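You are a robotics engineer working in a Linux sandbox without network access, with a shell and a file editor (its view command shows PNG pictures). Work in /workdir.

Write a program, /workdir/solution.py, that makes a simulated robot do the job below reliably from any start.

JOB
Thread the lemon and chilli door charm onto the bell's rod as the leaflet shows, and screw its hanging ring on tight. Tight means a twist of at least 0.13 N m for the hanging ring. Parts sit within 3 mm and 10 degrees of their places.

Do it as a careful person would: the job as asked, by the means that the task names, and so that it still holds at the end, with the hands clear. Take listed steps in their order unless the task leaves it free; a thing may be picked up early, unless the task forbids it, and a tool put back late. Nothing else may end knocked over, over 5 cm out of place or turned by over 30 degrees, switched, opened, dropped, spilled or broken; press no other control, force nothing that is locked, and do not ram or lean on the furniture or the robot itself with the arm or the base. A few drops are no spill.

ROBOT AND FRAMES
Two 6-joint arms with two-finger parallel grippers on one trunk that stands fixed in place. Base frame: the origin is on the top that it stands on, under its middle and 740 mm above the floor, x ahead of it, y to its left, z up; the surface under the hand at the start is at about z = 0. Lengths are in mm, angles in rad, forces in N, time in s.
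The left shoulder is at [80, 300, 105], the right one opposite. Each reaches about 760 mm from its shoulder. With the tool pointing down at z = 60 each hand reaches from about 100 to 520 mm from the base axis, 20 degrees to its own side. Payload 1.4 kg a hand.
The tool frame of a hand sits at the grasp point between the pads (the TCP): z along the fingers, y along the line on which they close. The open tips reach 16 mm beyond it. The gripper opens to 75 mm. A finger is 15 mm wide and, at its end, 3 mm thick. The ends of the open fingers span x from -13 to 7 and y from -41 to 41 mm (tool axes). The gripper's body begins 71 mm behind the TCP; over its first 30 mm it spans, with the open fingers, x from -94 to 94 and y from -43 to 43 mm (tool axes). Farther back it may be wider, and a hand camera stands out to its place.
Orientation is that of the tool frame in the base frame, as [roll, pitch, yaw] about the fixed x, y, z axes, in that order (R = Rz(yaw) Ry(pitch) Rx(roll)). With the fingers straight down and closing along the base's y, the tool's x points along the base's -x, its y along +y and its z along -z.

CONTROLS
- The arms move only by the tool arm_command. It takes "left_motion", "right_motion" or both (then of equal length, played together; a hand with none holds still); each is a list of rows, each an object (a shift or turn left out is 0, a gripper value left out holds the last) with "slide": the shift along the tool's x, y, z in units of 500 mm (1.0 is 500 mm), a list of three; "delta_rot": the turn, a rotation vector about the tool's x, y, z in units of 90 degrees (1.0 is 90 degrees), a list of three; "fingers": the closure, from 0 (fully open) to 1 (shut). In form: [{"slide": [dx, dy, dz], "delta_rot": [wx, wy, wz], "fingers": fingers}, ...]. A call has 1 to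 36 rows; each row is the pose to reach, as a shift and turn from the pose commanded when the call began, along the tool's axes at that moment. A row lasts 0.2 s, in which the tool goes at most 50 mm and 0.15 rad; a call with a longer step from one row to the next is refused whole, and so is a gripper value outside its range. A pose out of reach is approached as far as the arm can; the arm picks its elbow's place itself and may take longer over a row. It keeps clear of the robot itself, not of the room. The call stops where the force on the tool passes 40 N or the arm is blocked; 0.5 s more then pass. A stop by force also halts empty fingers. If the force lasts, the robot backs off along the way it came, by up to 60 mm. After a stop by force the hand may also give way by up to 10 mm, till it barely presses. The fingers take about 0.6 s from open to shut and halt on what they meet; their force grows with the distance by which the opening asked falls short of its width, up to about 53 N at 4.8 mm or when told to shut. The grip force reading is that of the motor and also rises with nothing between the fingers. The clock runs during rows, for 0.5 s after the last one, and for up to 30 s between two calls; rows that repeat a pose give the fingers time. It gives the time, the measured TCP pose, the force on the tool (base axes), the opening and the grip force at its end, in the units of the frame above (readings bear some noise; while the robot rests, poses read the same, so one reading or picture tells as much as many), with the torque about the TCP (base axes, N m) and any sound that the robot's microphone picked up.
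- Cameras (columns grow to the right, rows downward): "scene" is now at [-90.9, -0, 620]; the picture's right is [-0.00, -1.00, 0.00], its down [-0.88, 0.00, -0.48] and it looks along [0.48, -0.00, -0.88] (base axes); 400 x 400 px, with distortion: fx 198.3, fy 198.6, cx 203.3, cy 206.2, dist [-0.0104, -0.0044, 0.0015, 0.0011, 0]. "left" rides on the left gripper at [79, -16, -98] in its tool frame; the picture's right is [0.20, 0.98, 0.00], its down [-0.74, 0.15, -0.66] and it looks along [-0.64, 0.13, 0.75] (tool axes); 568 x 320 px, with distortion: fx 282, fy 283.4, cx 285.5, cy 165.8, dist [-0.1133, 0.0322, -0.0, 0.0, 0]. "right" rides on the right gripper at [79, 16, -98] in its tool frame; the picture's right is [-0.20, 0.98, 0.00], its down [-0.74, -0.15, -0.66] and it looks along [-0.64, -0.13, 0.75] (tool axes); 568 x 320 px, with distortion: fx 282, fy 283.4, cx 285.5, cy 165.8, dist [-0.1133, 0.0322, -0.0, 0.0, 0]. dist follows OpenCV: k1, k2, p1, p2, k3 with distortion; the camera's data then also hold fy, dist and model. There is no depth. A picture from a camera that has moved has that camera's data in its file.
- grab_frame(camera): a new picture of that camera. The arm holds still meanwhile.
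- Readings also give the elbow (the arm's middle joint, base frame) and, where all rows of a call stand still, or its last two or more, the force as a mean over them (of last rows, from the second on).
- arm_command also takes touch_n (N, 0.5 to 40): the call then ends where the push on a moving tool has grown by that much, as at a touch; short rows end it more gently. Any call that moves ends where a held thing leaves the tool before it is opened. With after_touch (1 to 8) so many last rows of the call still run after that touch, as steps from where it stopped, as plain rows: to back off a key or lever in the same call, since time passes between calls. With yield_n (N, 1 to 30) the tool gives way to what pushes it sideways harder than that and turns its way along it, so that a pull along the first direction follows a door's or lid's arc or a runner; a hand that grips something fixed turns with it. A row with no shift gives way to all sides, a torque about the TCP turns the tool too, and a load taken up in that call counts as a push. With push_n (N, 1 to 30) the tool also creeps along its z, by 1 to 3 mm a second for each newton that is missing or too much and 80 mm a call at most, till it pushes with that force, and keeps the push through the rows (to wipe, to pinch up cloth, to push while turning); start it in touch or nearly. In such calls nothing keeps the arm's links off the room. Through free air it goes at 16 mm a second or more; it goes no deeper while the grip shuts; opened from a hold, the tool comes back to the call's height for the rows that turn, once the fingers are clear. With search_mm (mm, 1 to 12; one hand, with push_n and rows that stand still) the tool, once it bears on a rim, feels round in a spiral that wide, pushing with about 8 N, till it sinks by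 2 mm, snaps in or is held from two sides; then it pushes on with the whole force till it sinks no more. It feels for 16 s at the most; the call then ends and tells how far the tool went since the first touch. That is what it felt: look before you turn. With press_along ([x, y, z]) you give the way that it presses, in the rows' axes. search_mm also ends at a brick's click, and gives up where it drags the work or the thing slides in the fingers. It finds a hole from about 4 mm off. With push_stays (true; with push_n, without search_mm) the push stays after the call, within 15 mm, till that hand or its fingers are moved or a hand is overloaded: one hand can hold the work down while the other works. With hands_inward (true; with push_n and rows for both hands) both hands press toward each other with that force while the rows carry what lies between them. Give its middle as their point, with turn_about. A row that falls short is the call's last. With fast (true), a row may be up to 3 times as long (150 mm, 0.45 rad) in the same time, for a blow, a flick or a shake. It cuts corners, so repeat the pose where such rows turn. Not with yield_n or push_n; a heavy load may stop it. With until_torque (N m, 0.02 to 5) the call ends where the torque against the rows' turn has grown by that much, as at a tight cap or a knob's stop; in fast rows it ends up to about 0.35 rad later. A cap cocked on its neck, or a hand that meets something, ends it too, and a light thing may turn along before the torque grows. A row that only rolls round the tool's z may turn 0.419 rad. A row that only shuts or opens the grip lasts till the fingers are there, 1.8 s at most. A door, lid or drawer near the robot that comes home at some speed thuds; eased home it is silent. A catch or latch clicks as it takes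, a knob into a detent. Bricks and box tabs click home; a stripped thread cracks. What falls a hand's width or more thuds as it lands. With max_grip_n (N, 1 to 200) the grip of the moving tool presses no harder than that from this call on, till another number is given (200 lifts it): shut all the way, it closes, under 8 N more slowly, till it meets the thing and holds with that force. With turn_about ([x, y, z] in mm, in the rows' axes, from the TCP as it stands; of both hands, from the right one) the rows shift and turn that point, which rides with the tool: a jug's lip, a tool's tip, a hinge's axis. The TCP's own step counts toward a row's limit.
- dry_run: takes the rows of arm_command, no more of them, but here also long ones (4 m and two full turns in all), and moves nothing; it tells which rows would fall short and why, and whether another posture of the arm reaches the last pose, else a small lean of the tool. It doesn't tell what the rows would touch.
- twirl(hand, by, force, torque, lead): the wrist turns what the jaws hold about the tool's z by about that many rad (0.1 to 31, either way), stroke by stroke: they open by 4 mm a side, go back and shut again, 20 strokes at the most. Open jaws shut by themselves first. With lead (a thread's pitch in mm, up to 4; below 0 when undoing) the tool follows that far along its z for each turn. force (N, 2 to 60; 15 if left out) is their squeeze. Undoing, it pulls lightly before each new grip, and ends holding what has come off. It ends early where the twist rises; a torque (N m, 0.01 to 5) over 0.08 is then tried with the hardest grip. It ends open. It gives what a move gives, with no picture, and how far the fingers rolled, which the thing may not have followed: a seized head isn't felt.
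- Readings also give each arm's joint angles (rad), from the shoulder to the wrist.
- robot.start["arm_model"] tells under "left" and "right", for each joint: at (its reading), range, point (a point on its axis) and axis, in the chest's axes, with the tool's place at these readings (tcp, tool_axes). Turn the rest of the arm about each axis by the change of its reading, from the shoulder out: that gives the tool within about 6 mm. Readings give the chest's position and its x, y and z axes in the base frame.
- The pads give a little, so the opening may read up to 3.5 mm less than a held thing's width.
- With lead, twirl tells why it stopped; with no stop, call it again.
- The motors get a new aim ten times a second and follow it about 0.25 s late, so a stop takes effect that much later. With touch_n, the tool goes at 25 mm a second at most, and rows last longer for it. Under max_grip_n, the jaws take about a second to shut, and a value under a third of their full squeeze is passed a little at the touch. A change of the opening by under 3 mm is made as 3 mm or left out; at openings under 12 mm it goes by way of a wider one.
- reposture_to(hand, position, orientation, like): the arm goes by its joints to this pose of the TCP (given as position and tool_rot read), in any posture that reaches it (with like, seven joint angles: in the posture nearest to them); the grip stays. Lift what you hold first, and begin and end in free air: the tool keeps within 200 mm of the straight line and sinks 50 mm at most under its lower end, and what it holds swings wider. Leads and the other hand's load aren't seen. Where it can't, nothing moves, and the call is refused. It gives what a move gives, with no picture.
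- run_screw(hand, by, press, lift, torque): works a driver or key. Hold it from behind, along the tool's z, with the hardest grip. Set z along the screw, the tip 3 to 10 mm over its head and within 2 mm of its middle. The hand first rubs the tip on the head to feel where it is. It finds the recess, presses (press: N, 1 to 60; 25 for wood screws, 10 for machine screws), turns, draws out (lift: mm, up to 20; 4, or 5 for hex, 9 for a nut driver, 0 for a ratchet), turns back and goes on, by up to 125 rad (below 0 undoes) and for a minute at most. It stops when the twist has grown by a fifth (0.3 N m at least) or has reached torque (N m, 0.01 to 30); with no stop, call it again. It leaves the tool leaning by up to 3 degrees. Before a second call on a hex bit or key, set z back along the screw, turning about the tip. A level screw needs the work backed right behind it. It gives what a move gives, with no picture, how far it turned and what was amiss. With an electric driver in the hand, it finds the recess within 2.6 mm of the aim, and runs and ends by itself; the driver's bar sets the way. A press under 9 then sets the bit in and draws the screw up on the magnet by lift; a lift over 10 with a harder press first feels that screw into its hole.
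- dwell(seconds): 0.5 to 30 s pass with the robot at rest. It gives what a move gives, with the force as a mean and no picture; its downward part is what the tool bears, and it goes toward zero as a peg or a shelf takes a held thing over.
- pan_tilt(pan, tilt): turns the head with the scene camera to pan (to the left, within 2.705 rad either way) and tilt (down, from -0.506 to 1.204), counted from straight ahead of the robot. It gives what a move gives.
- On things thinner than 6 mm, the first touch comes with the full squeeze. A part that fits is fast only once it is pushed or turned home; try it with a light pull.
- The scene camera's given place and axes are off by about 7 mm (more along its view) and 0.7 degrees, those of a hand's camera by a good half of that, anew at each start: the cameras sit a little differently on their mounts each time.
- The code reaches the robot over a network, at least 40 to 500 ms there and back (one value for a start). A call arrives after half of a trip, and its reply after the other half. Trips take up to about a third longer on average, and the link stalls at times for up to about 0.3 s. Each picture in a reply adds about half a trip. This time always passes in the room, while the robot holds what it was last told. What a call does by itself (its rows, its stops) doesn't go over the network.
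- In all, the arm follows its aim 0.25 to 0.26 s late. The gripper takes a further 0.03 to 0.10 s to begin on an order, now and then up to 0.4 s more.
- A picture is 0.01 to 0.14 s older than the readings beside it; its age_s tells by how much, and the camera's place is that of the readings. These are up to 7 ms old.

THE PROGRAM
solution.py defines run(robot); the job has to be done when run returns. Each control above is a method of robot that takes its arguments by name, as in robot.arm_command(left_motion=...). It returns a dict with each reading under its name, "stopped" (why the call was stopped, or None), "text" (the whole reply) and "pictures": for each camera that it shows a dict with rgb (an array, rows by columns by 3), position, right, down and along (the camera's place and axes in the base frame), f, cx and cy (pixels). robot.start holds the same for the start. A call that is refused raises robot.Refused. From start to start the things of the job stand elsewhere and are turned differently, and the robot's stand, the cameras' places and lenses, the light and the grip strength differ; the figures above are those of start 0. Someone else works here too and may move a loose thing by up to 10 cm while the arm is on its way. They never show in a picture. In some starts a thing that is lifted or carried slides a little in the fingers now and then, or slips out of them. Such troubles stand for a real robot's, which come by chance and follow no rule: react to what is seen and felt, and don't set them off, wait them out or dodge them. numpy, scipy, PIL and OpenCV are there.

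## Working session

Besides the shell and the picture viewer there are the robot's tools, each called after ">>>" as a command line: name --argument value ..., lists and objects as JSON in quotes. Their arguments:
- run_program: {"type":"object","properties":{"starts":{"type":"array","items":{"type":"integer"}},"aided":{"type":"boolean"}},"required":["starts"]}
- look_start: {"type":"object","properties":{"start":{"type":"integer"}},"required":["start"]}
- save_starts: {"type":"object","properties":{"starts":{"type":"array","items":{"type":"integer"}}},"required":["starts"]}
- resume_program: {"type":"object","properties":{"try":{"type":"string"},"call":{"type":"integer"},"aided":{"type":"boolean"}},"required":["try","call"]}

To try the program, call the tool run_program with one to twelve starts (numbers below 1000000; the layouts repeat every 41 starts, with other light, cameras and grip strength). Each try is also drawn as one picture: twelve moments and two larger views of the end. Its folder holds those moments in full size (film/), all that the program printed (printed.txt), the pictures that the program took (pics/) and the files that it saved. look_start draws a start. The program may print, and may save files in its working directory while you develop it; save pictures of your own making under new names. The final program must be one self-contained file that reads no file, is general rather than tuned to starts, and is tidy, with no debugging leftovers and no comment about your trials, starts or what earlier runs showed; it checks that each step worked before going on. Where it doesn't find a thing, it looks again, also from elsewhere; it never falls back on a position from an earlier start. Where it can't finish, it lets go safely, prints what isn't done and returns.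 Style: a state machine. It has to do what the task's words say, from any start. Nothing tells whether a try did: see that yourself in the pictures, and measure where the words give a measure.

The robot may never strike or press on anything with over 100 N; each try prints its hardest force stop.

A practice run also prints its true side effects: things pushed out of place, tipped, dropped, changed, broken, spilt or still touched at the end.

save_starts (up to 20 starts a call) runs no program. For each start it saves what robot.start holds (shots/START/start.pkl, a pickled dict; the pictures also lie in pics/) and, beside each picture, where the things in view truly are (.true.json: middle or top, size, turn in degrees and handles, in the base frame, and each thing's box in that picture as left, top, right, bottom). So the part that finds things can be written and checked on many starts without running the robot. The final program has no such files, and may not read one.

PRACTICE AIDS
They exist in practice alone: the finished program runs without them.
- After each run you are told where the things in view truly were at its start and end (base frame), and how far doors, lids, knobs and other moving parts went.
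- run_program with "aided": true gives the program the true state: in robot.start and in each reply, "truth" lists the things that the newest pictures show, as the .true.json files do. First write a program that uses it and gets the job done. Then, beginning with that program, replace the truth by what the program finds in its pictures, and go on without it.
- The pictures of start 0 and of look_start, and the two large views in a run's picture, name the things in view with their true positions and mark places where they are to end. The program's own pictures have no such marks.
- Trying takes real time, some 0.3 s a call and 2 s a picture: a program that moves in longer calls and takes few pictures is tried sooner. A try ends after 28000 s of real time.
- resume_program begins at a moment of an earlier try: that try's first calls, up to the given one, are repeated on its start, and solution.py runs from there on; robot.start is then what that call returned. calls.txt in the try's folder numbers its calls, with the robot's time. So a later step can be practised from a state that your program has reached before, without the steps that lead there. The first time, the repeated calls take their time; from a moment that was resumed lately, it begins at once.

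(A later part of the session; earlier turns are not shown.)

```bash
cd /workdir && cat src/00_head.py src/10_geom.py src/20_arm.py src/30_shapes.py
```

```text
"""Thread the lemon and chilli door charm onto the bell's rod and screw its ring on tight.

The program is a state machine (class Job).  It finds the things in the pictures by fitting
their outlines, calibrates both arms on the threading block, and then takes each part in the
leaflet's order.  One hand threads the part while the other hand's camera watches the rod.

Lengths are in mm and angles in rad.  Poses are 4 x 4 matrices in the base frame.
"""
import enum
import itertools
from collections import namedtuple
from dataclasses import dataclass

import cv2
import numpy as np
from scipy.linalg import block_diag
from scipy.optimize import least_squares
from scipy.sparse.csgraph import dijkstra
from scipy.spatial.distance import cdist
from scipy.spatial.transform import Rotation


class Setback(Exception):
    """A step did not work out as planned."""
# ------------------------------------------------------------------------------ geometry

X, Y, Z = np.eye(3)
DEG = np.pi / 180


def norm(v):
    return np.linalg.norm(v, axis=-1)


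def dot(a, b):
    return np.sum(a * b, axis=-1)


def unit(v):
    return v / np.maximum(norm(v), 1e-12)[..., None]


def wrap(angle):
    return (angle + np.pi) % (2 * np.pi) - np.pi


def rot(axis, angle=1.0):
    """Rotation matrices for the rotation vectors axis * angle."""
    v = np.asarray(axis, float) * np.asarray(angle, float)[..., None]
    return Rotation.from_rotvec(v.reshape(-1, 3)).as_matrix().reshape(v.shape + (3,))


def rotvec(R):
    return Rotation.from_matrix(R.reshape(-1, 3, 3)).as_rotvec().reshape(R.shape[:-1])


def turned(R, v):
    return (R @ np.asarray(v, float)[..., None])[..., 0]


def angle_about(axis, a, b):
    """The turn about the axis that takes direction a toward direction b."""
    return np.arctan2(dot(axis, np.cross(a, b)), dot(a, b) - dot(a, axis) * dot(b, axis))


def angle_between(a, b):
    return np.arctan2(norm(np.cross(a, b)), dot(a, b))


def swing(a, b):
    """The least rotation that takes direction a to direction b."""
    return rot(unit(np.cross(a, b)), angle_between(a, b))


def heading(v):
    return np.arctan2(v[..., 1], v[..., 0])


def pose(R=np.eye(3), p=(0, 0, 0)):
    R, p = np.asarray(R, float), np.asarray(p, float)
    T = np.zeros(np.broadcast_shapes(R.shape[:-2], p.shape[:-1]) + (4, 4))
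    T[..., :3, :3], T[..., :3, 3], T[..., 3, 3] = R, p, 1
    return T


def pose_from_axes(axes, p):
    u, _, v = np.linalg.svd(np.array(axes, float).T)
    return pose(u @ v, p)


def axes(T):
    return T[..., :3, :3]


def place(T):
    return T[..., :3, 3]


def inverse(T):
    back = np.swapaxes(axes(T), -1, -2)
    return pose(back, -turned(back, place(T)))


def mapped(T, points):
    """Points (n, 3) or one point, given in the frame T, in T's parent frame."""
    points = np.asarray(points, float)
    if points.ndim == 1:
        return turned(axes(T), points) + place(T)
    return points @ np.swapaxes(axes(T), -1, -2) + place(T)[..., None, :]


def shifted(T, shift):
    return pose(axes(T), place(T) + shift)


def nudged(T, step):
    """T shifted by step[:3] and turned about its own origin by step[3:]."""
    return pose(rot(step[..., 3:]) @ axes(T), place(T) + step[..., :3])


def step_between(A, B):
    """The step by which A has to be nudged to become B."""
    turn = rotvec(axes(B) @ np.swapaxes(axes(A), -1, -2))
    return np.concatenate([place(B) - place(A), turn], axis=-1)


def about(point, R):
    """The motion that turns by R about a point."""
    return pose(R, point - turned(R, point))


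def tool_axes(azimuth, tilt):
    """Fingers down, then tilted toward the azimuth; they close along a level line."""
    return rot(Z, azimuth) @ rot(-Y, tilt) @ np.diag([-1.0, 1.0, -1.0])


def grid(*ranges):
    """All combinations of the ranges' values, as one flat array for each range."""
    return [values.ravel() for values in np.meshgrid(*ranges, indexing="ij")]


def ramp(value, zero, one):
    return np.clip((value - zero) / (one - zero), 0, 1)
# ------------------------------------------------------------------------------ arm model

JOINTS = [0, 1, 3, 4, 5, 6]          # the third of the seven joint readings is a dummy
FULL_OPENING = 75.0


class Arm:
    """Kinematics of one arm, as the motors read it and as it truly stands.

    Joint angles q are always the motors' readings.  The calibration holds the joints' zero
    errors (6), the camera's mounting error (6) and the tool's error in the home posture (3).
    """

    HOME = np.array([0.007, 0.45, 1.3, 1.41, 1.566, 0.005])
    SPREAD = np.r_[np.array([0.6, 0.4, 0.4, 3.0, 1.5, 3.5]) * DEG,
                   [3.5] * 3, [0.4 * DEG] * 3, [1.5] * 3]
    SAG_PER_NM = np.array([0, 0.025, 0.015, 0.2, 0.1, 0.2]) * DEG
    PLAY = np.array([0, 0.05, 0.1, 0.2, 0.17, 0.1]) * DEG
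    LINK_KG = np.array([0, 1.3, 1.0, 0.45, 0.4, 0.6])

    def __init__(self, name, start):
        self.name, self.side = name, 1 if name == "left" else -1
        model, chest = start["arm_model"][name], np.array(start["chest position"])
        self.zero = np.array(model["at"])[JOINTS]
        self.limits = np.array(model["range"])[JOINTS]
        self.limits[4] += [0.2, -0.2]                  # keeps off the wrist's singularities
        self.point = np.array(model["point"])[JOINTS] + chest
        self.axis = unit(np.array(model["axis"])[JOINTS])
        self.flange = pose_from_axes(model["tool_axes"], model["tcp"] + chest)
        p = self.point
        self.wrist = p[4] + self.axis[4] * dot(p[5] - p[4], self.axis[4])
        self.mass_at = np.array([p[0], (p[1] + p[2]) / 2, (p[2] + p[3]) / 2, (p[3] + p[4]) / 2,
                                 p[5], mapped(self.flange, [-35, 0, -90])])
        self.note(start)
        self.mount = inverse(self.read) @ camera_pose(start["pictures"][name])
        self.aim = self.read                           # the pose last commanded
        self.set_calibration(np.zeros(15))
        self.load = None                               # the part in the fingers
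        self.grasp = None                              # its pose in the tool frame
        self.held_width = None                         # the opening as it read when it was gripped

    def note(self, reply):
        R = Rotation.from_euler("xyz", reply[self.name + "_tool_rot"]).as_matrix()
        self.read = pose(R, reply[self.name + "_position"])
        self.q = self.angles(self.read)
        self.width = reply[self.name + "_width"]
        self.force = np.array(reply[self.name + "_wrist_force"])
        self.torque = np.array(reply[self.name + "_wrist_torque"])

    def links(self, q):
        """The motion of each link from the model's posture to q."""
        motions = about(self.point, rot(self.axis, q - self.zero))
        for j in range(1, 6):
            motions[..., j, :, :] = motions[..., j - 1, :, :] @ motions[..., j, :, :]
        return motions

    def reading(self, q):
        return self.links(q)[..., 5, :, :] @ self.flange

    def angles(self, T):
        """The joint angles for a read pose; the elbow's is far out of range if out of reach."""
        p, a, n = self.point, self.axis, self.axis[1]
        G = T @ inverse(self.flange)
        wrist = mapped(G, self.wrist) - p[0]
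        d1 = angle_about(a[0], self.wrist - p[0], wrist)
        R, wrist = rot(a[0], -d1) @ axes(G), p[0] + turned(rot(a[0], -d1), wrist)
        last = turned(R, a[5])
        pitch = angle_about(n, np.cross(n, a[5]), np.cross(n, last))
        d5 = angle_about(a[4], a[5], turned(rot(n, -pitch), last))
        d6 = angle_about(a[5], n, turned(rot(a[4], -d5) @ rot(n, -pitch) @ R, n))
        span = wrist + turned(rot(n, pitch), p[3] - self.wrist) - p[1]
        upper, fore = p[2] - p[1], p[3] - p[2]
        cos = (dot(span, span) - upper @ upper - fore @ fore) / (2 * norm(upper) * norm(fore))
        d3 = np.arccos(np.clip(cos, -1, 1)) - angle_about(n, upper, fore)
        d2 = angle_about(n, upper + turned(rot(n, d3), fore), span)
        q = wrap(self.zero + np.stack([d1, d2, d3, pitch - d2 - d3, d5, d6], axis=-1))
        q[..., 2] = np.where(cos < 0.97, q[..., 2], -1.0)
        return q

    def leeway(self, q):
        """The least angle between a joint and its limit."""
        return np.minimum(q - self.limits[:, 0], self.limits[:, 1] - q).min(axis=-1)

    def sag(self, q):
        """How far the joints give under the arm's own weight, unseen by the motors."""
        links = self.links(q)
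        R, t = axes(links), place(links)
        weight = -9.81e-3 * self.LINK_KG[:, None] * Z
        beyond = np.triu(np.ones((6, 6)))
        moment = beyond @ np.cross(turned(R, self.mass_at) + t, weight)
        moment -= np.cross(turned(R, self.point) + t, beyond @ weight)
        torque = dot(turned(R, self.axis), moment)
        return self.SAG_PER_NM * torque + self.PLAY * np.tanh(torque / 0.15)

    def set_calibration(self, values):
        self.calibration, self.offset = values, values[:6]
        drift = place(self.reading(self.HOME + self.offset) - self.reading(self.HOME))
        self.base = pose(p=values[12:] - drift)
        self.lens = self.mount @ pose(rot(values[9:12]), values[6:9])

    def true_links(self, q):
        return self.base @ self.links(q + self.offset + self.sag(q))

    def tool(self, q=None):
        """The true pose of the tool."""
        return self.true_links(self.q if q is None else q)[..., 5, :, :] @ self.flange

    def solve(self, T):
        """The readings at which the tool truly stands at T."""
        q = self.angles(inverse(self.base) @ T) - self.offset
        return q - self.sag(q)


def camera_pose(picture):
    return pose_from_axes([picture[k] for k in ("right", "down", "along")], picture["position"])
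# ------------------------------------------------------------------------------ colours
# Each function tells from 0 to 1 how well white-balanced pixels match a material.

def tints(rgb):
    """Log ratios of red and of blue to green, and the brightness (the table's is about 1)."""
    logs = np.log(rgb + 0.03)
    return logs[..., 0] - logs[..., 1], logs[..., 2] - logs[..., 1], rgb[..., 1]


def yellow(rgb):
    r, b, _ = tints(rgb)
    return ramp(b, -0.45, -0.75) * ramp(r, 0.30, 0.20) * ramp(r, -0.25, -0.12)


def brass(rgb):
    r, b, _ = tints(rgb)
    return ramp(b + r, -0.22, -0.42) * ramp(r, 0.02, 0.10) * ramp(r, 0.65, 0.5)


def wood(rgb):
    r, b, _ = tints(rgb)
    return ramp(r, 0.09, 0.18) * ramp(r, 0.8, 0.6) * ramp(b + r, -0.5, -0.3) * ramp(b, 0.05, -0.05)


def red(rgb):
    r, b, _ = tints(rgb)
    return ramp(r + b, 0.25, 0.5) * ramp(r, 0.3, 0.5)


def green(rgb):
    r, b, _ = tints(rgb)
    return ramp(r, -0.12, -0.3) * ramp(b, -0.1, -0.3)


def steel(rgb):
    r, b, _ = tints(rgb)
    return ramp(b - r, -0.05, 0.1)


def shade(rgb):
    return ramp(rgb[..., 1], 0.6, 0.3)


def pitch_dark(rgb):
    return ramp(rgb[..., 1], 0.2, 0.08)


def black(rgb):
    r, b, v = tints(rgb)
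    return ramp(v, 0.55, 0.38) * ramp(np.abs(r), 0.22, 0.12) * ramp(b, -0.2, -0.08)


# ------------------------------------------------------------------------------ shapes

class Shape:
    """A union of convex pieces of one colour; each piece is given by its corners.

    A flat mark on a surface is seen only from the side that it is facing.
    """

    def __init__(self, colour, pieces, facing=None):
        self.colour, self.corners, self.facing = colour, np.vstack(pieces), facing
        ends = np.cumsum([len(piece) for piece in pieces])
        self.pieces = np.split(np.arange(ends[-1]), ends[:-1])


def box(low, high):
    return np.array(list(itertools.product(*zip(low, high))), float)


def slab(half, top, bevel=0.7):
    return np.vstack([box([*-half, bevel], [*half, top - bevel]),
                      box([*(bevel - half), 0], [*(half - bevel), top])])


def hoop(middle, normal, radius, count=24):
    across = turned(swing(Z, normal), X) if normal[2] > -0.999 else X
    spokes = turned(rot(unit(normal), np.arange(count) * 2 * np.pi / count), across)
    return np.asarray(middle, float) + radius * spokes


def lathe(*profile, count=32):
    """A convex solid of revolution about z from (radius, z) pairs."""
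    return np.vstack([hoop(z * Z, Z, radius, count) for radius, z in profile])


def tube(spine):
    """Convex pieces along a spine of (x, y, z, radius) rows."""
    spine = np.array(spine, float)
    ahead = unit(np.gradient(spine[:, :3], axis=0))
    hoops = [hoop(row[:3], way, row[3], 16) for row, way in zip(spine, ahead)]
    return [np.vstack(pair) for pair in zip(hoops, hoops[1:])]


def mouths(colour, radius, half):
    """The two dark ends of a hole along z."""
    return [Shape(colour, [hoop(half * end, Z, radius)], end) for end in (Z, -Z)]


def balls_along(a, b, radius, count):
    return np.c_[np.linspace(a, b, count), np.full(count, radius)]


def moved_balls(T, balls):
    middles = mapped(T, balls[:, :3])
    return np.concatenate([middles, np.broadcast_to(balls[:, 3:], middles.shape[:-1] + (1,))], -1)


# ------------------------------------------------------------------------------ the things
# Block, board, tray and leaflet have their origin on the table and y away from the robot.

BLOCK_HALF, BLOCK_TOP = np.array([65.0, 65.0]), 20.0
BOARD_HALF, BOARD_TOP = np.array([85.0, 80.0]), 10.0
TRAY_HALF, TRAY_FLOOR, TRAY_RIM = np.array([85.0, 120.0]), 4.0, 12.0
BELL_TOP, ROD_TOP = 60.0, 208.0
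BLOCK = [Shape(wood, [slab(BLOCK_HALF, BLOCK_TOP), lathe((37, BLOCK_TOP), (37, 28))])]
BOARD = [Shape(wood, [slab(BOARD_HALF, BOARD_TOP)])]
TRAY = [Shape(steel, [np.vstack([hoop([*(corner * (TRAY_HALF - 12)), z], Z, radius)
                                 for corner in itertools.product((1, -1), (1, -1))
                                 for z, radius in [(0, 9), (11, 12)]])])]
PEG_BALLS = np.array([[x, y, z, 3.5] for x, y in [(-40, 35), (45, 35), (0, -45)]
                      for z in (15, 21)])
BELL_BALLS = np.vstack([[[0, 0, 28, 28], [0, 0, 43, 20]],
                        np.c_[hoop(20 * Z, Z, 30, 16), np.full(16, 9)]])
ROD_BALLS = balls_along(BELL_TOP * Z, (ROD_TOP - 3) * Z, 3.5, 28)

# The card leans back.  Its print, as cells of little (+) and much (#) ink, identifies it.
LEAFLET_SIZE, LEAFLET_FOOT, LEAFLET_LEAN = np.array([420.0, 297.0]), -96.0, 30.5 * DEG
LEAFLET_CARD = pose(rot(X, -LEAFLET_LEAN), LEAFLET_FOOT * Y)
LEAFLET_PRINT = """
    .++.+.+++.+.....++++......................
    .++++++++.+.++++++#+......................
    .+.......+.....##+.....+#+.....++#......+.
    ...............++......+.........+........
    ............#+......##......#+......++....
    ............#+.....+##......#.......#+....
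    ....+.......+.......+.......#.......#+....
    ....##......##......++......#+......##....
    .+.....+++.....++#.....+.#.....++.........
    .+...............+............++..........
    ....#+......#+......++.......+............
    ...+##......##......##......+#............
    ....#+......#+......++....................
    ....#+......#+......++.....+#++...........
    .....................+++.+###++...........
    ..........#+.................+##+.........
    .........###+.............+.########+.....
    ..........##.............############.....
    ..........##.............###########......
    ..........##................######........
    ..........+...................++..........""".split()


def rod_shapes(bare_from):
    return [Shape(brass, [lathe((2.5, bare_from), (2.5, ROD_TOP - 3), (1, ROD_TOP), count=16)])]


# A part has its origin in the middle of its hole, and the hole along z.
#   shapes, mouths: what is seen of it      balls: what it fills
#   core: balls that touch its outline from whatever side it is seen, the fattest first
#   half: half the hole's length            rests: its poses when it lies on a flat top
#   round: whether it looks the same when spun about its hole or turned end for end
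@dataclass(eq=False)
class Kind:
    name: str
    shapes: list
    mouths: list
    balls: np.ndarray
    core: np.ndarray
    half: float
    rests: np.ndarray
    round: bool


POD = np.array([[-30.8, 2.7, 0, 4.2], [-27.8, 2.6, 0, 7.2], [-20.8, 1.7, 0, 8.4],
                [-10.8, 0.8, 0, 8.2], [1.2, 0.3, 0, 8.4], [11.2, 0.7, 0, 8.0],
                [21.2, 1.9, 0, 7.0], [31.2, 3.8, 0, 5.2], [41.2, 6.4, 0, 3.1],
                [52.4, 10.2, 0, 0.7]])
STEM = np.array([[-31.5, 2.2, 0, 2.9], [-38, 3.8, 0, 2.0], [-44.5, 9.5, 0, 1.7]])
EYE = np.array([[12.1 * np.sin(a), 0, 20.8 + 12.1 * np.cos(a), 2.8]
                for a in np.arange(-1, 26) * 15 * DEG])


def resting(*tilts_and_heights):
    return np.array([pose(rot(X, tilt * DEG), height * Z) for tilt, height in tilts_and_heights])


def chilli(name, colour):
    pod = [np.clip(piece, [-99, -99, -7], [99, 99, 7]) for piece in tube(POD)]
    balls = np.vstack([POD, STEM, (POD[2:-1] + POD[3:]) / 2])
    balls[:, 3] = np.clip(balls[:, 3], 2, 7.5)
    return Kind(name, [Shape(colour, pod), Shape(green, tube(STEM))], [], balls,
                POD[[4, 1, 2, 3, 5, 6, 7, 8, 9]], 7.0, resting((0, 7), (180, 7)), False)


BEAD = Kind("coal bead", [Shape(black, [lathe((6, -8), (11.5, -4), (11.5, 4), (6, 8))])],
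            mouths(pitch_dark, 3.7, 7.2), np.c_[hoop(0 * Z, Z, 4.5, 6), np.full(6, 7.7)],
            np.array([[0, 0, 0, 10.3]]), 8.0, resting((0, 8), (45, 10.5), (90, 11.3)), True)
LEMON = Kind("lemon", [Shape(yellow, [lathe(*[(22.65 * np.cos(a) ** 0.85, 25.7 * np.sin(a))
                                              for a in np.linspace(-1.38, 1.38, 17)])])],
             mouths(shade, 3.7, 23.8), balls_along(-3 * Z, 3 * Z, 22.5, 2),
             np.array([[0, 0, 0, 22.6]]), 25.0, resting((0, 25), (50, 24), (90, 22.4)), True)
GREEN, RED = chilli("green chilli", green), chilli("red chilli", red)
RING = Kind("hanging ring", [Shape(brass, [lathe((7.45, -6.5), (7.45, 7.2))] + tube(EYE)[1:-1])],
            [], np.vstack([[[0, 0, 0, 8]], EYE[1:-2:2]]), np.vstack([[[0, 0, 0, 7.2]], EYE[1:-2:2]]),
            6.5, resting((100, 8.4), (78, 8.6), (120, 14)), False)
KINDS = [LEMON, RED, GREEN, RING, BEAD]

# The leaflet's steps, with each chilli's turn about the rod as its view from above shows it.
STEPS = [(BEAD, None), (LEMON, None), (GREEN, 1 * DEG), (RED, 170 * DEG), (GREEN, 15.5 * DEG),
         (RED, 186.5 * DEG), (GREEN, -9 * DEG), (RING, None)]
TIGHT_NM = 0.13
FLIP, HALF_TURN = pose(rot(X, np.pi)), pose(rot(Z, np.pi))


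def look_alikes(kind, count):
    """Turns of a part that change nothing; count is the number of spins for a round one."""
    if not kind.round:
        return np.array([np.eye(4), HALF_TURN][:1 + (kind is RING)])
    spins = pose(rot(Z, np.arange(count) * 2 * np.pi / count))
    return np.concatenate([spins, spins @ FLIP])


class Part:
    def __init__(self, kind, T, score=0.0):
        self.kind, self.pose, self.score = kind, T, score

    def balls(self):
        return moved_balls(self.pose, self.kind.balls)


# ------------------------------------------------------------------------------ the hands

def finger_pieces(width):
    """The convex pieces of both fingers' ends in the tool frame, as the own camera sees them."""
    sections = [(14.8, -5.3, 6.55, 0.0, 2.9, 2.9), (-10.6, -28.4, 5.95, 0.85, 7.8, 3.1),
                (-57.2, -71.0, 5.2, 5.2, 28.0, 11.2)]
    pieces = []
    for side in (1, -1):
        cuts = [[[x, side * (width / 2 + y), z]
                 for x, y in [(far, inner), (near, inner), (near, outer), (far, far_outer)]]
                for z, far, near, inner, outer, far_outer in sections]
        pieces += [np.vstack(pair) for pair in zip(cuts, cuts[1:])]
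    return pieces


def hand_pieces(width):
    """Convex pieces that take in all of the hand that can show in a picture."""
    roots = [np.vstack([box([-75, side * (width / 2 + 5), -72], [9, side * (width / 2 + 18), -57]),
                        box([-20, side * (width / 2 + 5), -72], [9, side * (width / 2 + 31), -54])])
             for side in (1, -1)]
    return finger_pieces(width) + roots + [box([-85, -48, -90], [12, 48, -70])]


def finger_balls():
    """Balls that fill a finger whose inner face is at y = 0."""
    rows = []
    for z, radius in [(14.5, 1.5), (10, 2), (5, 2.5), (-1, 3.2), (-8, 4), (-17, 5.5), (-28, 8),
                      (-42, 11.5), (-58, 16)]:
        far = np.interp(z, [-46, -41, -30, -15.5, 16], [-99, -80, -55, -36, -4.5]) + 0.7 * radius
        near = 7 - 0.7 * radius
        count = int((near - far) / max(1.7 * radius, 4.5)) + 2
        rows.append(balls_along([far, radius, z], [near, radius, z], radius, count))
    return np.vstack(rows)


FINGER_BALLS = finger_balls()


def hand_balls(side, width):
    finger = FINGER_BALLS + [0, width / 2, 0, 0]
    rail = [[x, y, -81, 17] for x in (-85, -58, -30, -3) for y in (-30, 0, 30)]
    motor = [[-44, 0, z, 33] for z in (-112, -135)]
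    stalk = balls_along([-10, -5 * side, -130], [70, -15 * side, -110], 8, 7)
    return np.vstack([finger, finger * [1, -1, 1, 1], rail, motor, stalk,
                      [[86, -17.4 * side, -106, 17]]])
```

```bash
cd /workdir && cat src/40_vision.py src/50_room.py
```

```text
# ------------------------------------------------------------------------------ pictures

def white_balance(picture):
    """Channel gains that make the table in a camera's picture grey."""
    rgb = picture["rgb"].reshape(-1, 3) / 140.0
    r, b, v = tints(rgb)
    plain = (np.abs(r) < 0.3) & (np.abs(b) < 0.3) & (v > np.median(v)) & (v < 1.7)
    return np.exp(-np.array([np.median(r[plain]), 0, np.median(b[plain])]))


class View:
    """A picture, with the pose of its camera and the spread of that pose's error."""

    def __init__(self, picture, camera, gains, spread=(0.9, 0.25 * DEG)):
        self.pose, self.spread = camera, np.repeat(spread, 3)
        self.focal = np.array([picture["f"], picture["fy"]])
        self.middle = np.array([picture["cx"], picture["cy"]])
        self.lens = np.array(picture["dist"], float)
        image = cv2.GaussianBlur(picture["rgb"].astype(np.float32), (0, 0), 0.6) * gains
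        self.image = (image / np.percentile(image[..., 1], 75)).astype(np.float32)
        self.size = np.array(image.shape[1::-1])
        self.hidden = np.zeros(image.shape[:2], np.uint8)

    def pin(self):
        """Take this camera's pose as exact: what is fitted is then placed relative to it."""
        self.spread = np.full(6, 1e-5)
        return self

    def flat(self, points):
        """Pinhole coordinates of points."""
        seen = (points - place(self.pose)) @ axes(self.pose)
        return seen[..., :2] / np.maximum(seen[..., 2:], 3)

    def pixels(self, points):
        k1, k2, p1, p2, k3 = self.lens
        xy = np.clip(self.flat(points), -4, 4)
        x, y = xy[..., 0], xy[..., 1]
        r = np.minimum(x * x + y * y, 2.2)
        bent = xy * (1 + r * (k1 + r * (k2 + r * k3)))[..., None]
        bent += np.stack([2 * p1 * x * y + p2 * (r + 2 * x * x),
                          p1 * (r + 2 * y * y) + 2 * p2 * x * y], -1)
        return bent * self.focal + self.middle

    def rays(self, pixels):
        matrix = np.c_[np.diag([*self.focal, 0])[:, :2], [*self.middle, 1]]
        xy = cv2.undistortPoints(np.reshape(pixels, (-1, 1, 2)).astype(float), matrix, self.lens)
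        return unit(np.c_[xy[:, 0], np.ones(len(xy))]) @ axes(self.pose).T

    def on_level(self, pixels, z):
        """Where the pixels' rays meet the level z; far away if they point above the horizon."""
        rays, eye = self.rays(pixels), place(self.pose)
        return eye + rays * ((eye[2] - z) / np.maximum(-rays[:, 2:], 1e-3))

    def scale(self, point):
        """Pixels per mm at a point."""
        return self.focal[0] / np.maximum(dot(point - place(self.pose), self.pose[:3, 2]), 3)

    def pick(self, image, pixels):
        at = np.clip(np.rint(pixels).astype(int), 0, self.size - 1)
        return image[at[..., 1], at[..., 0]]

    def shows(self, pixels, border=3):
        inside = np.all((pixels > border) & (pixels < self.size - 1 - border), axis=-1)
        return inside & (self.pick(self.hidden, pixels) == 0)

    def cover(self, pieces, margin=0):
        """A mask of convex pieces, given by their corners, grown by a margin in pixels."""
        mask = np.zeros_like(self.hidden)
        for corners in pieces:
            hull = cv2.convexHull(self.flat(corners).astype(np.float32), returnPoints=False)[:, 0]
            rim = np.linspace(corners[hull], corners[np.roll(hull, -1)], 4, endpoint=False)
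            polygon = self.pixels(rim.transpose(1, 0, 2).reshape(-1, 3))
            cv2.fillPoly(mask, [np.rint(polygon * 8).astype(np.int32)], 1, shift=3)
        return grown(mask, margin)

    def cover_balls(self, balls):
        mask = np.zeros_like(self.hidden)
        ahead = (balls[:, :3] - place(self.pose)) @ self.pose[:3, 2] > balls[:, 3] + 10
        balls = balls[ahead & (norm(self.flat(balls[:, :3])) < 1.5)]
        radii = balls[:, 3] * self.scale(balls[:, :3]) * np.hypot(1, norm(self.flat(balls[:, :3])))
        for pixel, radius in zip(self.pixels(balls[:, :3]), radii):
            cv2.circle(mask, tuple(int(v) for v in np.rint(pixel)), int(radius + 1.5), 1, -1)
        return mask

    def silhouette(self, shapes, T, margin=0):
        return self.cover([mapped(T, shape.corners[piece])
                           for shape in shapes for piece in shape.pieces], margin)

    def outline(self, shape, T):
        """Evenly spaced points on the visible outline of a shape, their pixels and normals."""
        corners = mapped(T, shape.corners)
        if shape.facing is not None:
            if unit(place(self.pose) - corners[0]) @ axes(T) @ shape.facing < 0.45:
                return corners[:0], None, None
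        flat = self.flat(corners) * self.focal
        hulls = [piece[cv2.convexHull(flat[piece].astype(np.float32), returnPoints=False)[:, 0]]
                 for piece in shape.pieces]
        a, b = np.concatenate(hulls), np.concatenate([np.roll(hull, -1) for hull in hulls])
        length = np.clip(norm(flat[b] - flat[a]), 1e-9, 900)
        way = unit(flat[b] - flat[a])
        outward, ends = np.c_[way[:, 1], -way[:, 0]], np.cumsum(length)
        marks = np.arange(0.7, ends[-1], 2.5)
        edge = np.searchsorted(ends, marks)
        share = ((ends[edge] - marks) / length[edge])[:, None]
        points = corners[a[edge]] * share + corners[b[edge]] * (1 - share)
        pixels = self.pixels(points)
        keep = self.shows(pixels)
        if len(hulls) > 1:
            probe = self.flat(points) * self.focal + 0.7 * outward[edge]
            beyond = probe @ outward.T - dot(flat[a], outward)
            firsts = np.cumsum([0] + [len(hull) for hull in hulls[:-1]])
            keep &= np.maximum.reduceat(beyond, firsts, axis=1).min(axis=1) > 0
        along = unit(self.pixels(points + 0.01 * unit(corners[b] - corners[a])[edge]) - pixels)
        return points[keep], pixels[keep], np.c_[along[:, 1], -along[:, 0]][keep]

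    def edges(self, pixels, normals, colour, reach):
        """For each outline pixel, the way along its normal to where the colour ends, and how
        clear that edge is (0 to 1)."""
        steps = np.arange(-reach - 2.5, reach + 2.6, 0.5)
        line = pixels[:, None] + normals[:, None] * steps[:, None]
        seen = cv2.remap(self.image, line.astype(np.float32), None, cv2.INTER_LINEAR,
                         borderMode=cv2.BORDER_REPLICATE)
        like, change = colour(seen), norm(seen[:, 6:-2] - seen[:, 2:-6])
        before, here, after = change[:, :-2], change[:, 1:-1], change[:, 2:]
        contrast = here / (norm(seen[:, 5:-5]) + 0.3)
        clear = ramp(contrast, 0.03, 0.16) * ((here >= before) & (here > after))
        clear *= np.maximum(like[:, :-10], like[:, 2:-8]) * self.shows(line[:, 5:-5], 1)
        clear *= 1 - 0.7 * like[:, 10:]
        best = np.argmax(clear * (1 + contrast) / (1 + (steps[5:-5] / reach) ** 2), axis=1)
        at = np.arange(len(pixels)), best
        bend = np.minimum(before[at] - 2 * here[at] + after[at], -1e-6)
        between = np.clip((before[at] - after[at]) / (2 * bend), -1, 1)
        return steps[5:-5][best] + 0.5 * between, clear[at]

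    def pull(self, points, normals):
        """How far each point's pixel goes along its normal for a mm along x, y and z."""
        moves = self.pixels(points[:, None] + 0.01 * np.eye(3)) - self.pixels(points)[:, None]
        return dot(moves, normals[:, None]) / 0.01


def grown(mask, margin):
    kernel = cv2.getStructuringElement(cv2.MORPH_ELLIPSE, (2 * abs(margin) + 1,) * 2)
    return cv2.dilate(mask, kernel) if margin >= 0 else cv2.erode(mask, kernel)


# ------------------------------------------------------------------------------ outline fit

class Body:
    """Shapes at a guessed pose, with that guess's spread (shifts, then turns) along given axes."""

    def __init__(self, shapes, guess, spread, along=np.eye(3)):
        self.shapes, self.guess, self.pose = shapes, guess, guess
        spread = np.repeat(spread, 3) if len(spread) == 2 else np.array(spread, float)
        frame = block_diag(along, along)
        self.prior = frame / spread ** 2 @ frame.T
        self.support = 0.0            # share of the visible outline that lies on edges
        self.closeness = 0.0          # the same, counting only the nearest misses
        self.matched = 0              # outline points that lie on edges, in each view
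        self.information = None       # what the edges alone tell about the pose


def fit(bodies, views, reaches=(10, 7, 5, 3, 2, 2)):
    """Move the bodies, and the cameras within their spread, till outlines lie on edges.

    Earlier bodies hide later ones.  Each has one more unknown: by how many pixels blur swells
    its outline.  The cameras' fitted poses are returned; the views keep theirs.
    """
    cameras, first = [view.pose for view in views], 7 * len(bodies)
    masks = [view.hidden for view in views]
    swell = np.zeros(len(bodies))
    prior = block_diag(*[block_diag(body.prior, 0.25 ** -2) for body in bodies],
                       *[np.diag(view.spread ** -2.0) for view in views])
    for reach in reaches:
        away = np.concatenate(
            [np.r_[step_between(b.guess, b.pose), s] for b, s in zip(bodies, swell)]
            + [step_between(camera, view.pose) for camera, view in zip(cameras, views)])
        blocks = []
        for i, body in enumerate(bodies):
            body.matched, close, total = np.zeros(len(views)), 0, 1
            for (k, view), shape in itertools.product(enumerate(views), body.shapes):
                points, pixels, normals = view.outline(shape, body.pose)
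                if len(points) == 0:
                    continue
                miss, clear = view.edges(pixels, normals, shape.colour, reach)
                miss, pull = miss - swell[i], view.pull(points, normals)
                rows = np.zeros((len(points), len(prior)))
                rows[:, 7 * i:7 * i + 7] = np.c_[
                    pull, np.cross(points - place(body.pose), pull), np.ones(len(points))]
                rows[:, first + 6 * k:first + 6 * k + 6] = -np.c_[
                    pull, np.cross(points - place(view.pose), pull)]
                blocks.append((rows, miss, clear))
                body.matched[k] += np.sum(ramp(clear, 0.1, 0.4) * ramp(np.abs(miss), 1.6, 0.8))
                close += np.sum(ramp(clear, 0.1, 0.4) / (1 + (miss / 0.5) ** 2))
                total += len(points)
            body.support, body.closeness = body.matched.sum() / total, close / total
            if body is not bodies[-1]:
                for view in views:
                    view.hidden = view.hidden | view.silhouette(body.shapes, body.pose, 2)
        for view, mask in zip(views, masks):
            view.hidden = mask
        if not blocks:
            break
        rows, miss, clear = (np.concatenate(column) for column in zip(*blocks))
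        step = np.zeros(len(prior))
        for width in (0.7 * reach, 0.45 * reach, 0.3 * reach):
            weight = clear / (1 + ((miss - rows @ step) / width) ** 2) ** 2 / max(1, width) ** 2
            normal = (rows.T * weight) @ rows
            step = np.linalg.solve(normal + prior, rows.T @ (weight * miss) - prior @ away)
        swell += step[6:first:7]
        for i, body in enumerate(bodies):
            own = slice(7 * i, 7 * i + 6)
            body.pose, body.information = nudged(body.pose, step[own]), normal[own, own]
        for view, own in zip(views, step[first:].reshape(-1, 6)):
            view.pose = nudged(view.pose, own)
    fitted = [view.pose for view in views]
    for view, camera in zip(views, cameras):
        view.pose = camera
    return fitted
# ------------------------------------------------------------------------------ free space

SAFE_HEIGHT = 55.0                   # with the travel margin, this clears all that lies about
TRAVEL_MARGIN = 12.0
TABLE_SPOTS = np.stack(grid(np.arange(-60, 640, 40.0), np.arange(-640, 641, 40.0), [0.0]), axis=1)


def on_table(points, margin=0):
    x, y = points[..., 0], points[..., 1]
    return (x > margin - 120) & (x < 680 - margin) & (np.abs(y) < 680 - margin)


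def arm_balls(arm, q, width=None, carried=None):
    """Balls (n, m, 4) that fill an arm and its hand in the postures q (n, 6).

    Opening and load are the present ones, unless a width and carried balls are given.
    """
    links = arm.true_links(q)
    if width is None and arm.load is not None:
        carried = moved_balls(arm.grasp, arm.load.kind.balls)
    hand = hand_balls(arm.side, arm.width if width is None else width)
    if carried is not None:
        hand = np.vstack([hand, carried])
    p = arm.point
    limbs = [(1, balls_along(0.7 * p[1] + 0.3 * p[2], p[2], 44, 5)),
             (2, balls_along(p[2], p[3], 40, 7)), (3, balls_along(p[3], p[4], 37, 3)),
             (4, balls_along(p[4], arm.wrist, 37, 2)[1:])]
    return np.concatenate([moved_balls(links[:, j], balls) for j, balls in limbs]
                          + [moved_balls(links[:, 5] @ arm.flange, hand)], axis=1)


def slab_gap(T, half, top, points):
    """Distance of points from a slab that lies on the table."""
    local = mapped(inverse(T), points)
    beyond = np.concatenate([np.abs(local[..., :2]) - half, local[..., 2:] - top], axis=-1)
    return norm(np.maximum(beyond, 0)) + np.minimum(beyond.max(axis=-1), 0)


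def ball_gap(balls, others):
    """The least gap between each set of balls (n, m, 4) and the other balls (k, 4)."""
    gaps = np.full(len(balls), 999.0)
    for i, own in enumerate(balls):
        low, high = own[:, :3].min(axis=0) - 110, own[:, :3].max(axis=0) + 110
        near = others[np.all((others[:, :3] > low) & (others[:, :3] < high), axis=1)]
        if len(near):
            gaps[i] = np.min(cdist(own[:, :3], near[:, :3]) - own[:, 3:] - near[:, 3])
    return gaps


class Room:
    """Where the things stand, and how far a posture keeps from them."""

    def __init__(self, arms):
        self.arms = arms
        self.block = self.rod = self.board = self.tray = self.leaflet = None
        self.loose = []               # parts that lie about
        self.threaded = []            # parts on the rod, from the bottom up
        self.seen = np.zeros(len(TABLE_SPOTS), bool)

    def other(self, arm):
        return self.arms[arm is self.arms[0]]

    def forget(self, part):
        """Drop a part from the list; the table round it has to be looked at anew."""
        self.loose = [other for other in self.loose if other is not part]
        self.seen &= norm(TABLE_SPOTS - place(part.pose)) > 160

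    def leaflet_gap(self, points):
        x, y, z = np.moveaxis(mapped(inverse(self.leaflet), points), -1, 0)
        face = z * np.sin(LEAFLET_LEAN) - (y - LEAFLET_FOOT) * np.cos(LEAFLET_LEAN)
        return np.maximum.reduce([face, np.abs(x) - LEAFLET_SIZE[0] / 2, z - 265])

    def floor(self, point):
        """The height of what lies under a point."""
        tops = [(self.block, BLOCK_HALF, BLOCK_TOP), (self.board, BOARD_HALF, BOARD_TOP),
                (self.tray, TRAY_HALF, TRAY_FLOOR)]
        return max([0.0] + [top for T, half, top in tops
                            if T is not None and slab_gap(T, half, 999, point) < 0])

    def gap(self, balls, floor=0.0, skip=()):
        """The least gap between each set of balls and the things, but for those to skip."""
        points = balls[..., :3]
        x, y, z = np.moveaxis(points, -1, 0)
        gaps = [z - floor, 610 - x, x + 200, 650 - np.abs(y), np.hypot(x + 15, y) - 50,
                self.leaflet_gap(points) - 6, slab_gap(self.block, BLOCK_HALF, BLOCK_TOP, points)]
        others = [moved_balls(self.block, BELL_BALLS)]
        for arm in self.arms:
            foot = pose(p=arm.point[0] * [1, 1, 0])
            gaps += [slab_gap(foot, np.array([38, 102]), 22, points),
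                     slab_gap(foot, np.array([42, 48]), 70, points)]
        if self.board is not None:
            gaps.append(slab_gap(self.board, BOARD_HALF, BOARD_TOP, points))
            others.append(moved_balls(self.board, PEG_BALLS))
        if self.tray is not None:
            hollow = -slab_gap(self.tray, TRAY_HALF - 8, 999, points)
            gaps += [slab_gap(self.tray, TRAY_HALF, TRAY_FLOOR, points),
                     np.maximum(slab_gap(self.tray, TRAY_HALF, TRAY_RIM, points), hollow)]
        if "rod" not in skip:
            others.append(moved_balls(self.rod, ROD_BALLS))
        others += [part.balls() for part in self.loose + self.threaded if part not in skip]
        solid = (np.minimum.reduce(gaps) - balls[..., 3]).min(axis=-1)
        return np.minimum(solid, ball_gap(balls, np.vstack(others)))

    def own_gap(self, arm, balls):
        """How far an arm's hand keeps from its own shoulder and upper arm."""
        shoulder = balls_along(arm.point[0], arm.point[1], 55, 2)
        upper_arm = norm(balls[:, 15:, None, :3] - balls[:, None, :4, :3]) - balls[:, 15:, 3:] - 40
        return np.minimum(ball_gap(balls[:, 12:], shoulder), upper_arm.min(axis=(1, 2)))

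    def clearance(self, arm, q):
        """How far the arm keeps from everything when it travels through the postures q."""
        balls, other = arm_balls(arm, q), self.other(arm)
        gap = np.minimum(self.gap(balls, SAFE_HEIGHT), self.own_gap(arm, balls))
        gap = np.minimum(gap, ball_gap(balls, arm_balls(other, other.q[None])[0]) - 5)
        return np.where(arm.leeway(q) > 0.015, gap, -999)

    def spare(self, arm, q, width, skip, carried=None):
        """The room to spare in close work, beyond a margin that grows away from the fingertips."""
        balls = arm_balls(arm, q, width, carried)
        tips = mapped(arm.tool(q), 12 * Z)[:, None]
        balls[..., 3] += np.clip(0.06 * (norm(balls[..., :3] - tips) - width / 2), 0.4, 10)
        return np.minimum(self.gap(balls, 0, skip), self.own_gap(arm, balls))

    def seat(self, kind):
        """The height at which the next part's middle comes to rest on the rod."""
        return BELL_TOP + sum(2 * part.kind.half for part in self.threaded) + kind.half

    def open_spots(self, part, radius):
        """Points on the table that were seen empty, with that much room round them."""
        spots = TABLE_SPOTS[self.seen & on_table(TABLE_SPOTS, 140)]
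        balls = np.c_[spots + 3 * Z, np.full(len(spots), radius)][:, None]
        return spots[self.gap(balls, -999, [part]) > 0]

    def route(self, arm, start, goal, rng):
        """Postures between which straight joint moves lead freely from start to goal."""
        nodes = np.vstack([start, goal])
        needs = np.minimum(self.clearance(arm, nodes) - 1.5, TRAVEL_MARGIN)

        def is_free(i, j):
            way = joint_line(arm, nodes[i], nodes[j], 12, 0.07)
            from_ends = (np.abs(way[:, None] - nodes[:2]) * JOINT_LEVER).sum(axis=-1)
            need = np.minimum(TRAVEL_MARGIN, (needs + 0.1 * from_ends).min(axis=1))
            return all(np.all(self.clearance(arm, way[k::4]) > need[k::4])
                       for k in range(min(4, len(way))))

        if is_free(0, 1):
            return nodes
        for count in (150, 500):
            nodes = np.vstack([nodes[:2], self.waypoints(arm, start, goal, count, rng)])
            cost = norm((nodes[:, None] - nodes) * JOINT_LEVER) + 40
            cost[0, 1] = cost[1, 0] = 0
            passed = set()
            for _ in range(2 * count):
                before = dijkstra(cost, indices=1, return_predecessors=True)[1]
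                if before[0] < 0:
                    break
                path = [0]
                while path[-1] != 1:
                    path.append(before[path[-1]])
                for i, j in zip(path, path[1:]):
                    if (i, j) not in passed and not is_free(i, j):
                        cost[i, j] = cost[j, i] = 0
                        break
                    passed.add((i, j))
                else:
                    return nodes[path]
        raise Setback(f"no free way for the {arm.name} arm")

    def waypoints(self, arm, start, goal, count, rng):
        ends = np.array([start, goal])
        share = rng.uniform(0, 1, (count, 1))
        a, b = place(arm.tool(ends))
        p = a + share * (b - a) + rng.normal(0, 70, (count, 3))
        p[:, 2] = rng.uniform(90, 330, count)
        azimuth = heading(p - arm.point[0]) + rng.uniform(-1.2, 1.2, count)
        q = np.vstack([arm.solve(pose(tool_axes(azimuth, rng.uniform(0, 1.4, count)), p)),
                       ends[rng.integers(2, size=count // 2)]
                       + rng.normal(0, 0.2, (count // 2, 6))])
        q = q[arm.leeway(q) > 0.03]
        return q[self.clearance(arm, q) > TRAVEL_MARGIN + 3]


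JOINT_LEVER = np.array([400, 400, 300, 220, 180, 120])       # mm of travel for a rad, roughly


def step_count(A, B, mm, rad):
    step = step_between(A, B)
    return int(max(norm(step[:3]) / mm, norm(step[3:]) / rad)) + 1


def straight_line(A, B, mm, rad):
    """Poses from A (left out) to B in steps no longer than given."""
    count = step_count(A, B, mm, rad)
    return nudged(A, np.arange(1, count + 1)[:, None] / count * step_between(A, B))


def joint_line(arm, a, b, mm, rad):
    """Postures from a (left out) to b, in steps of the tool no longer than about those given."""
    rough = arm.reading(np.linspace(a, b, 9))
    steps = step_between(rough[:-1], rough[1:])
    count = int(8 * max(norm(steps[:, :3]).max() / mm, norm(steps[:, 3:]).max() / rad)) + 1
    return np.linspace(a, b, count + 1)[1:]
```

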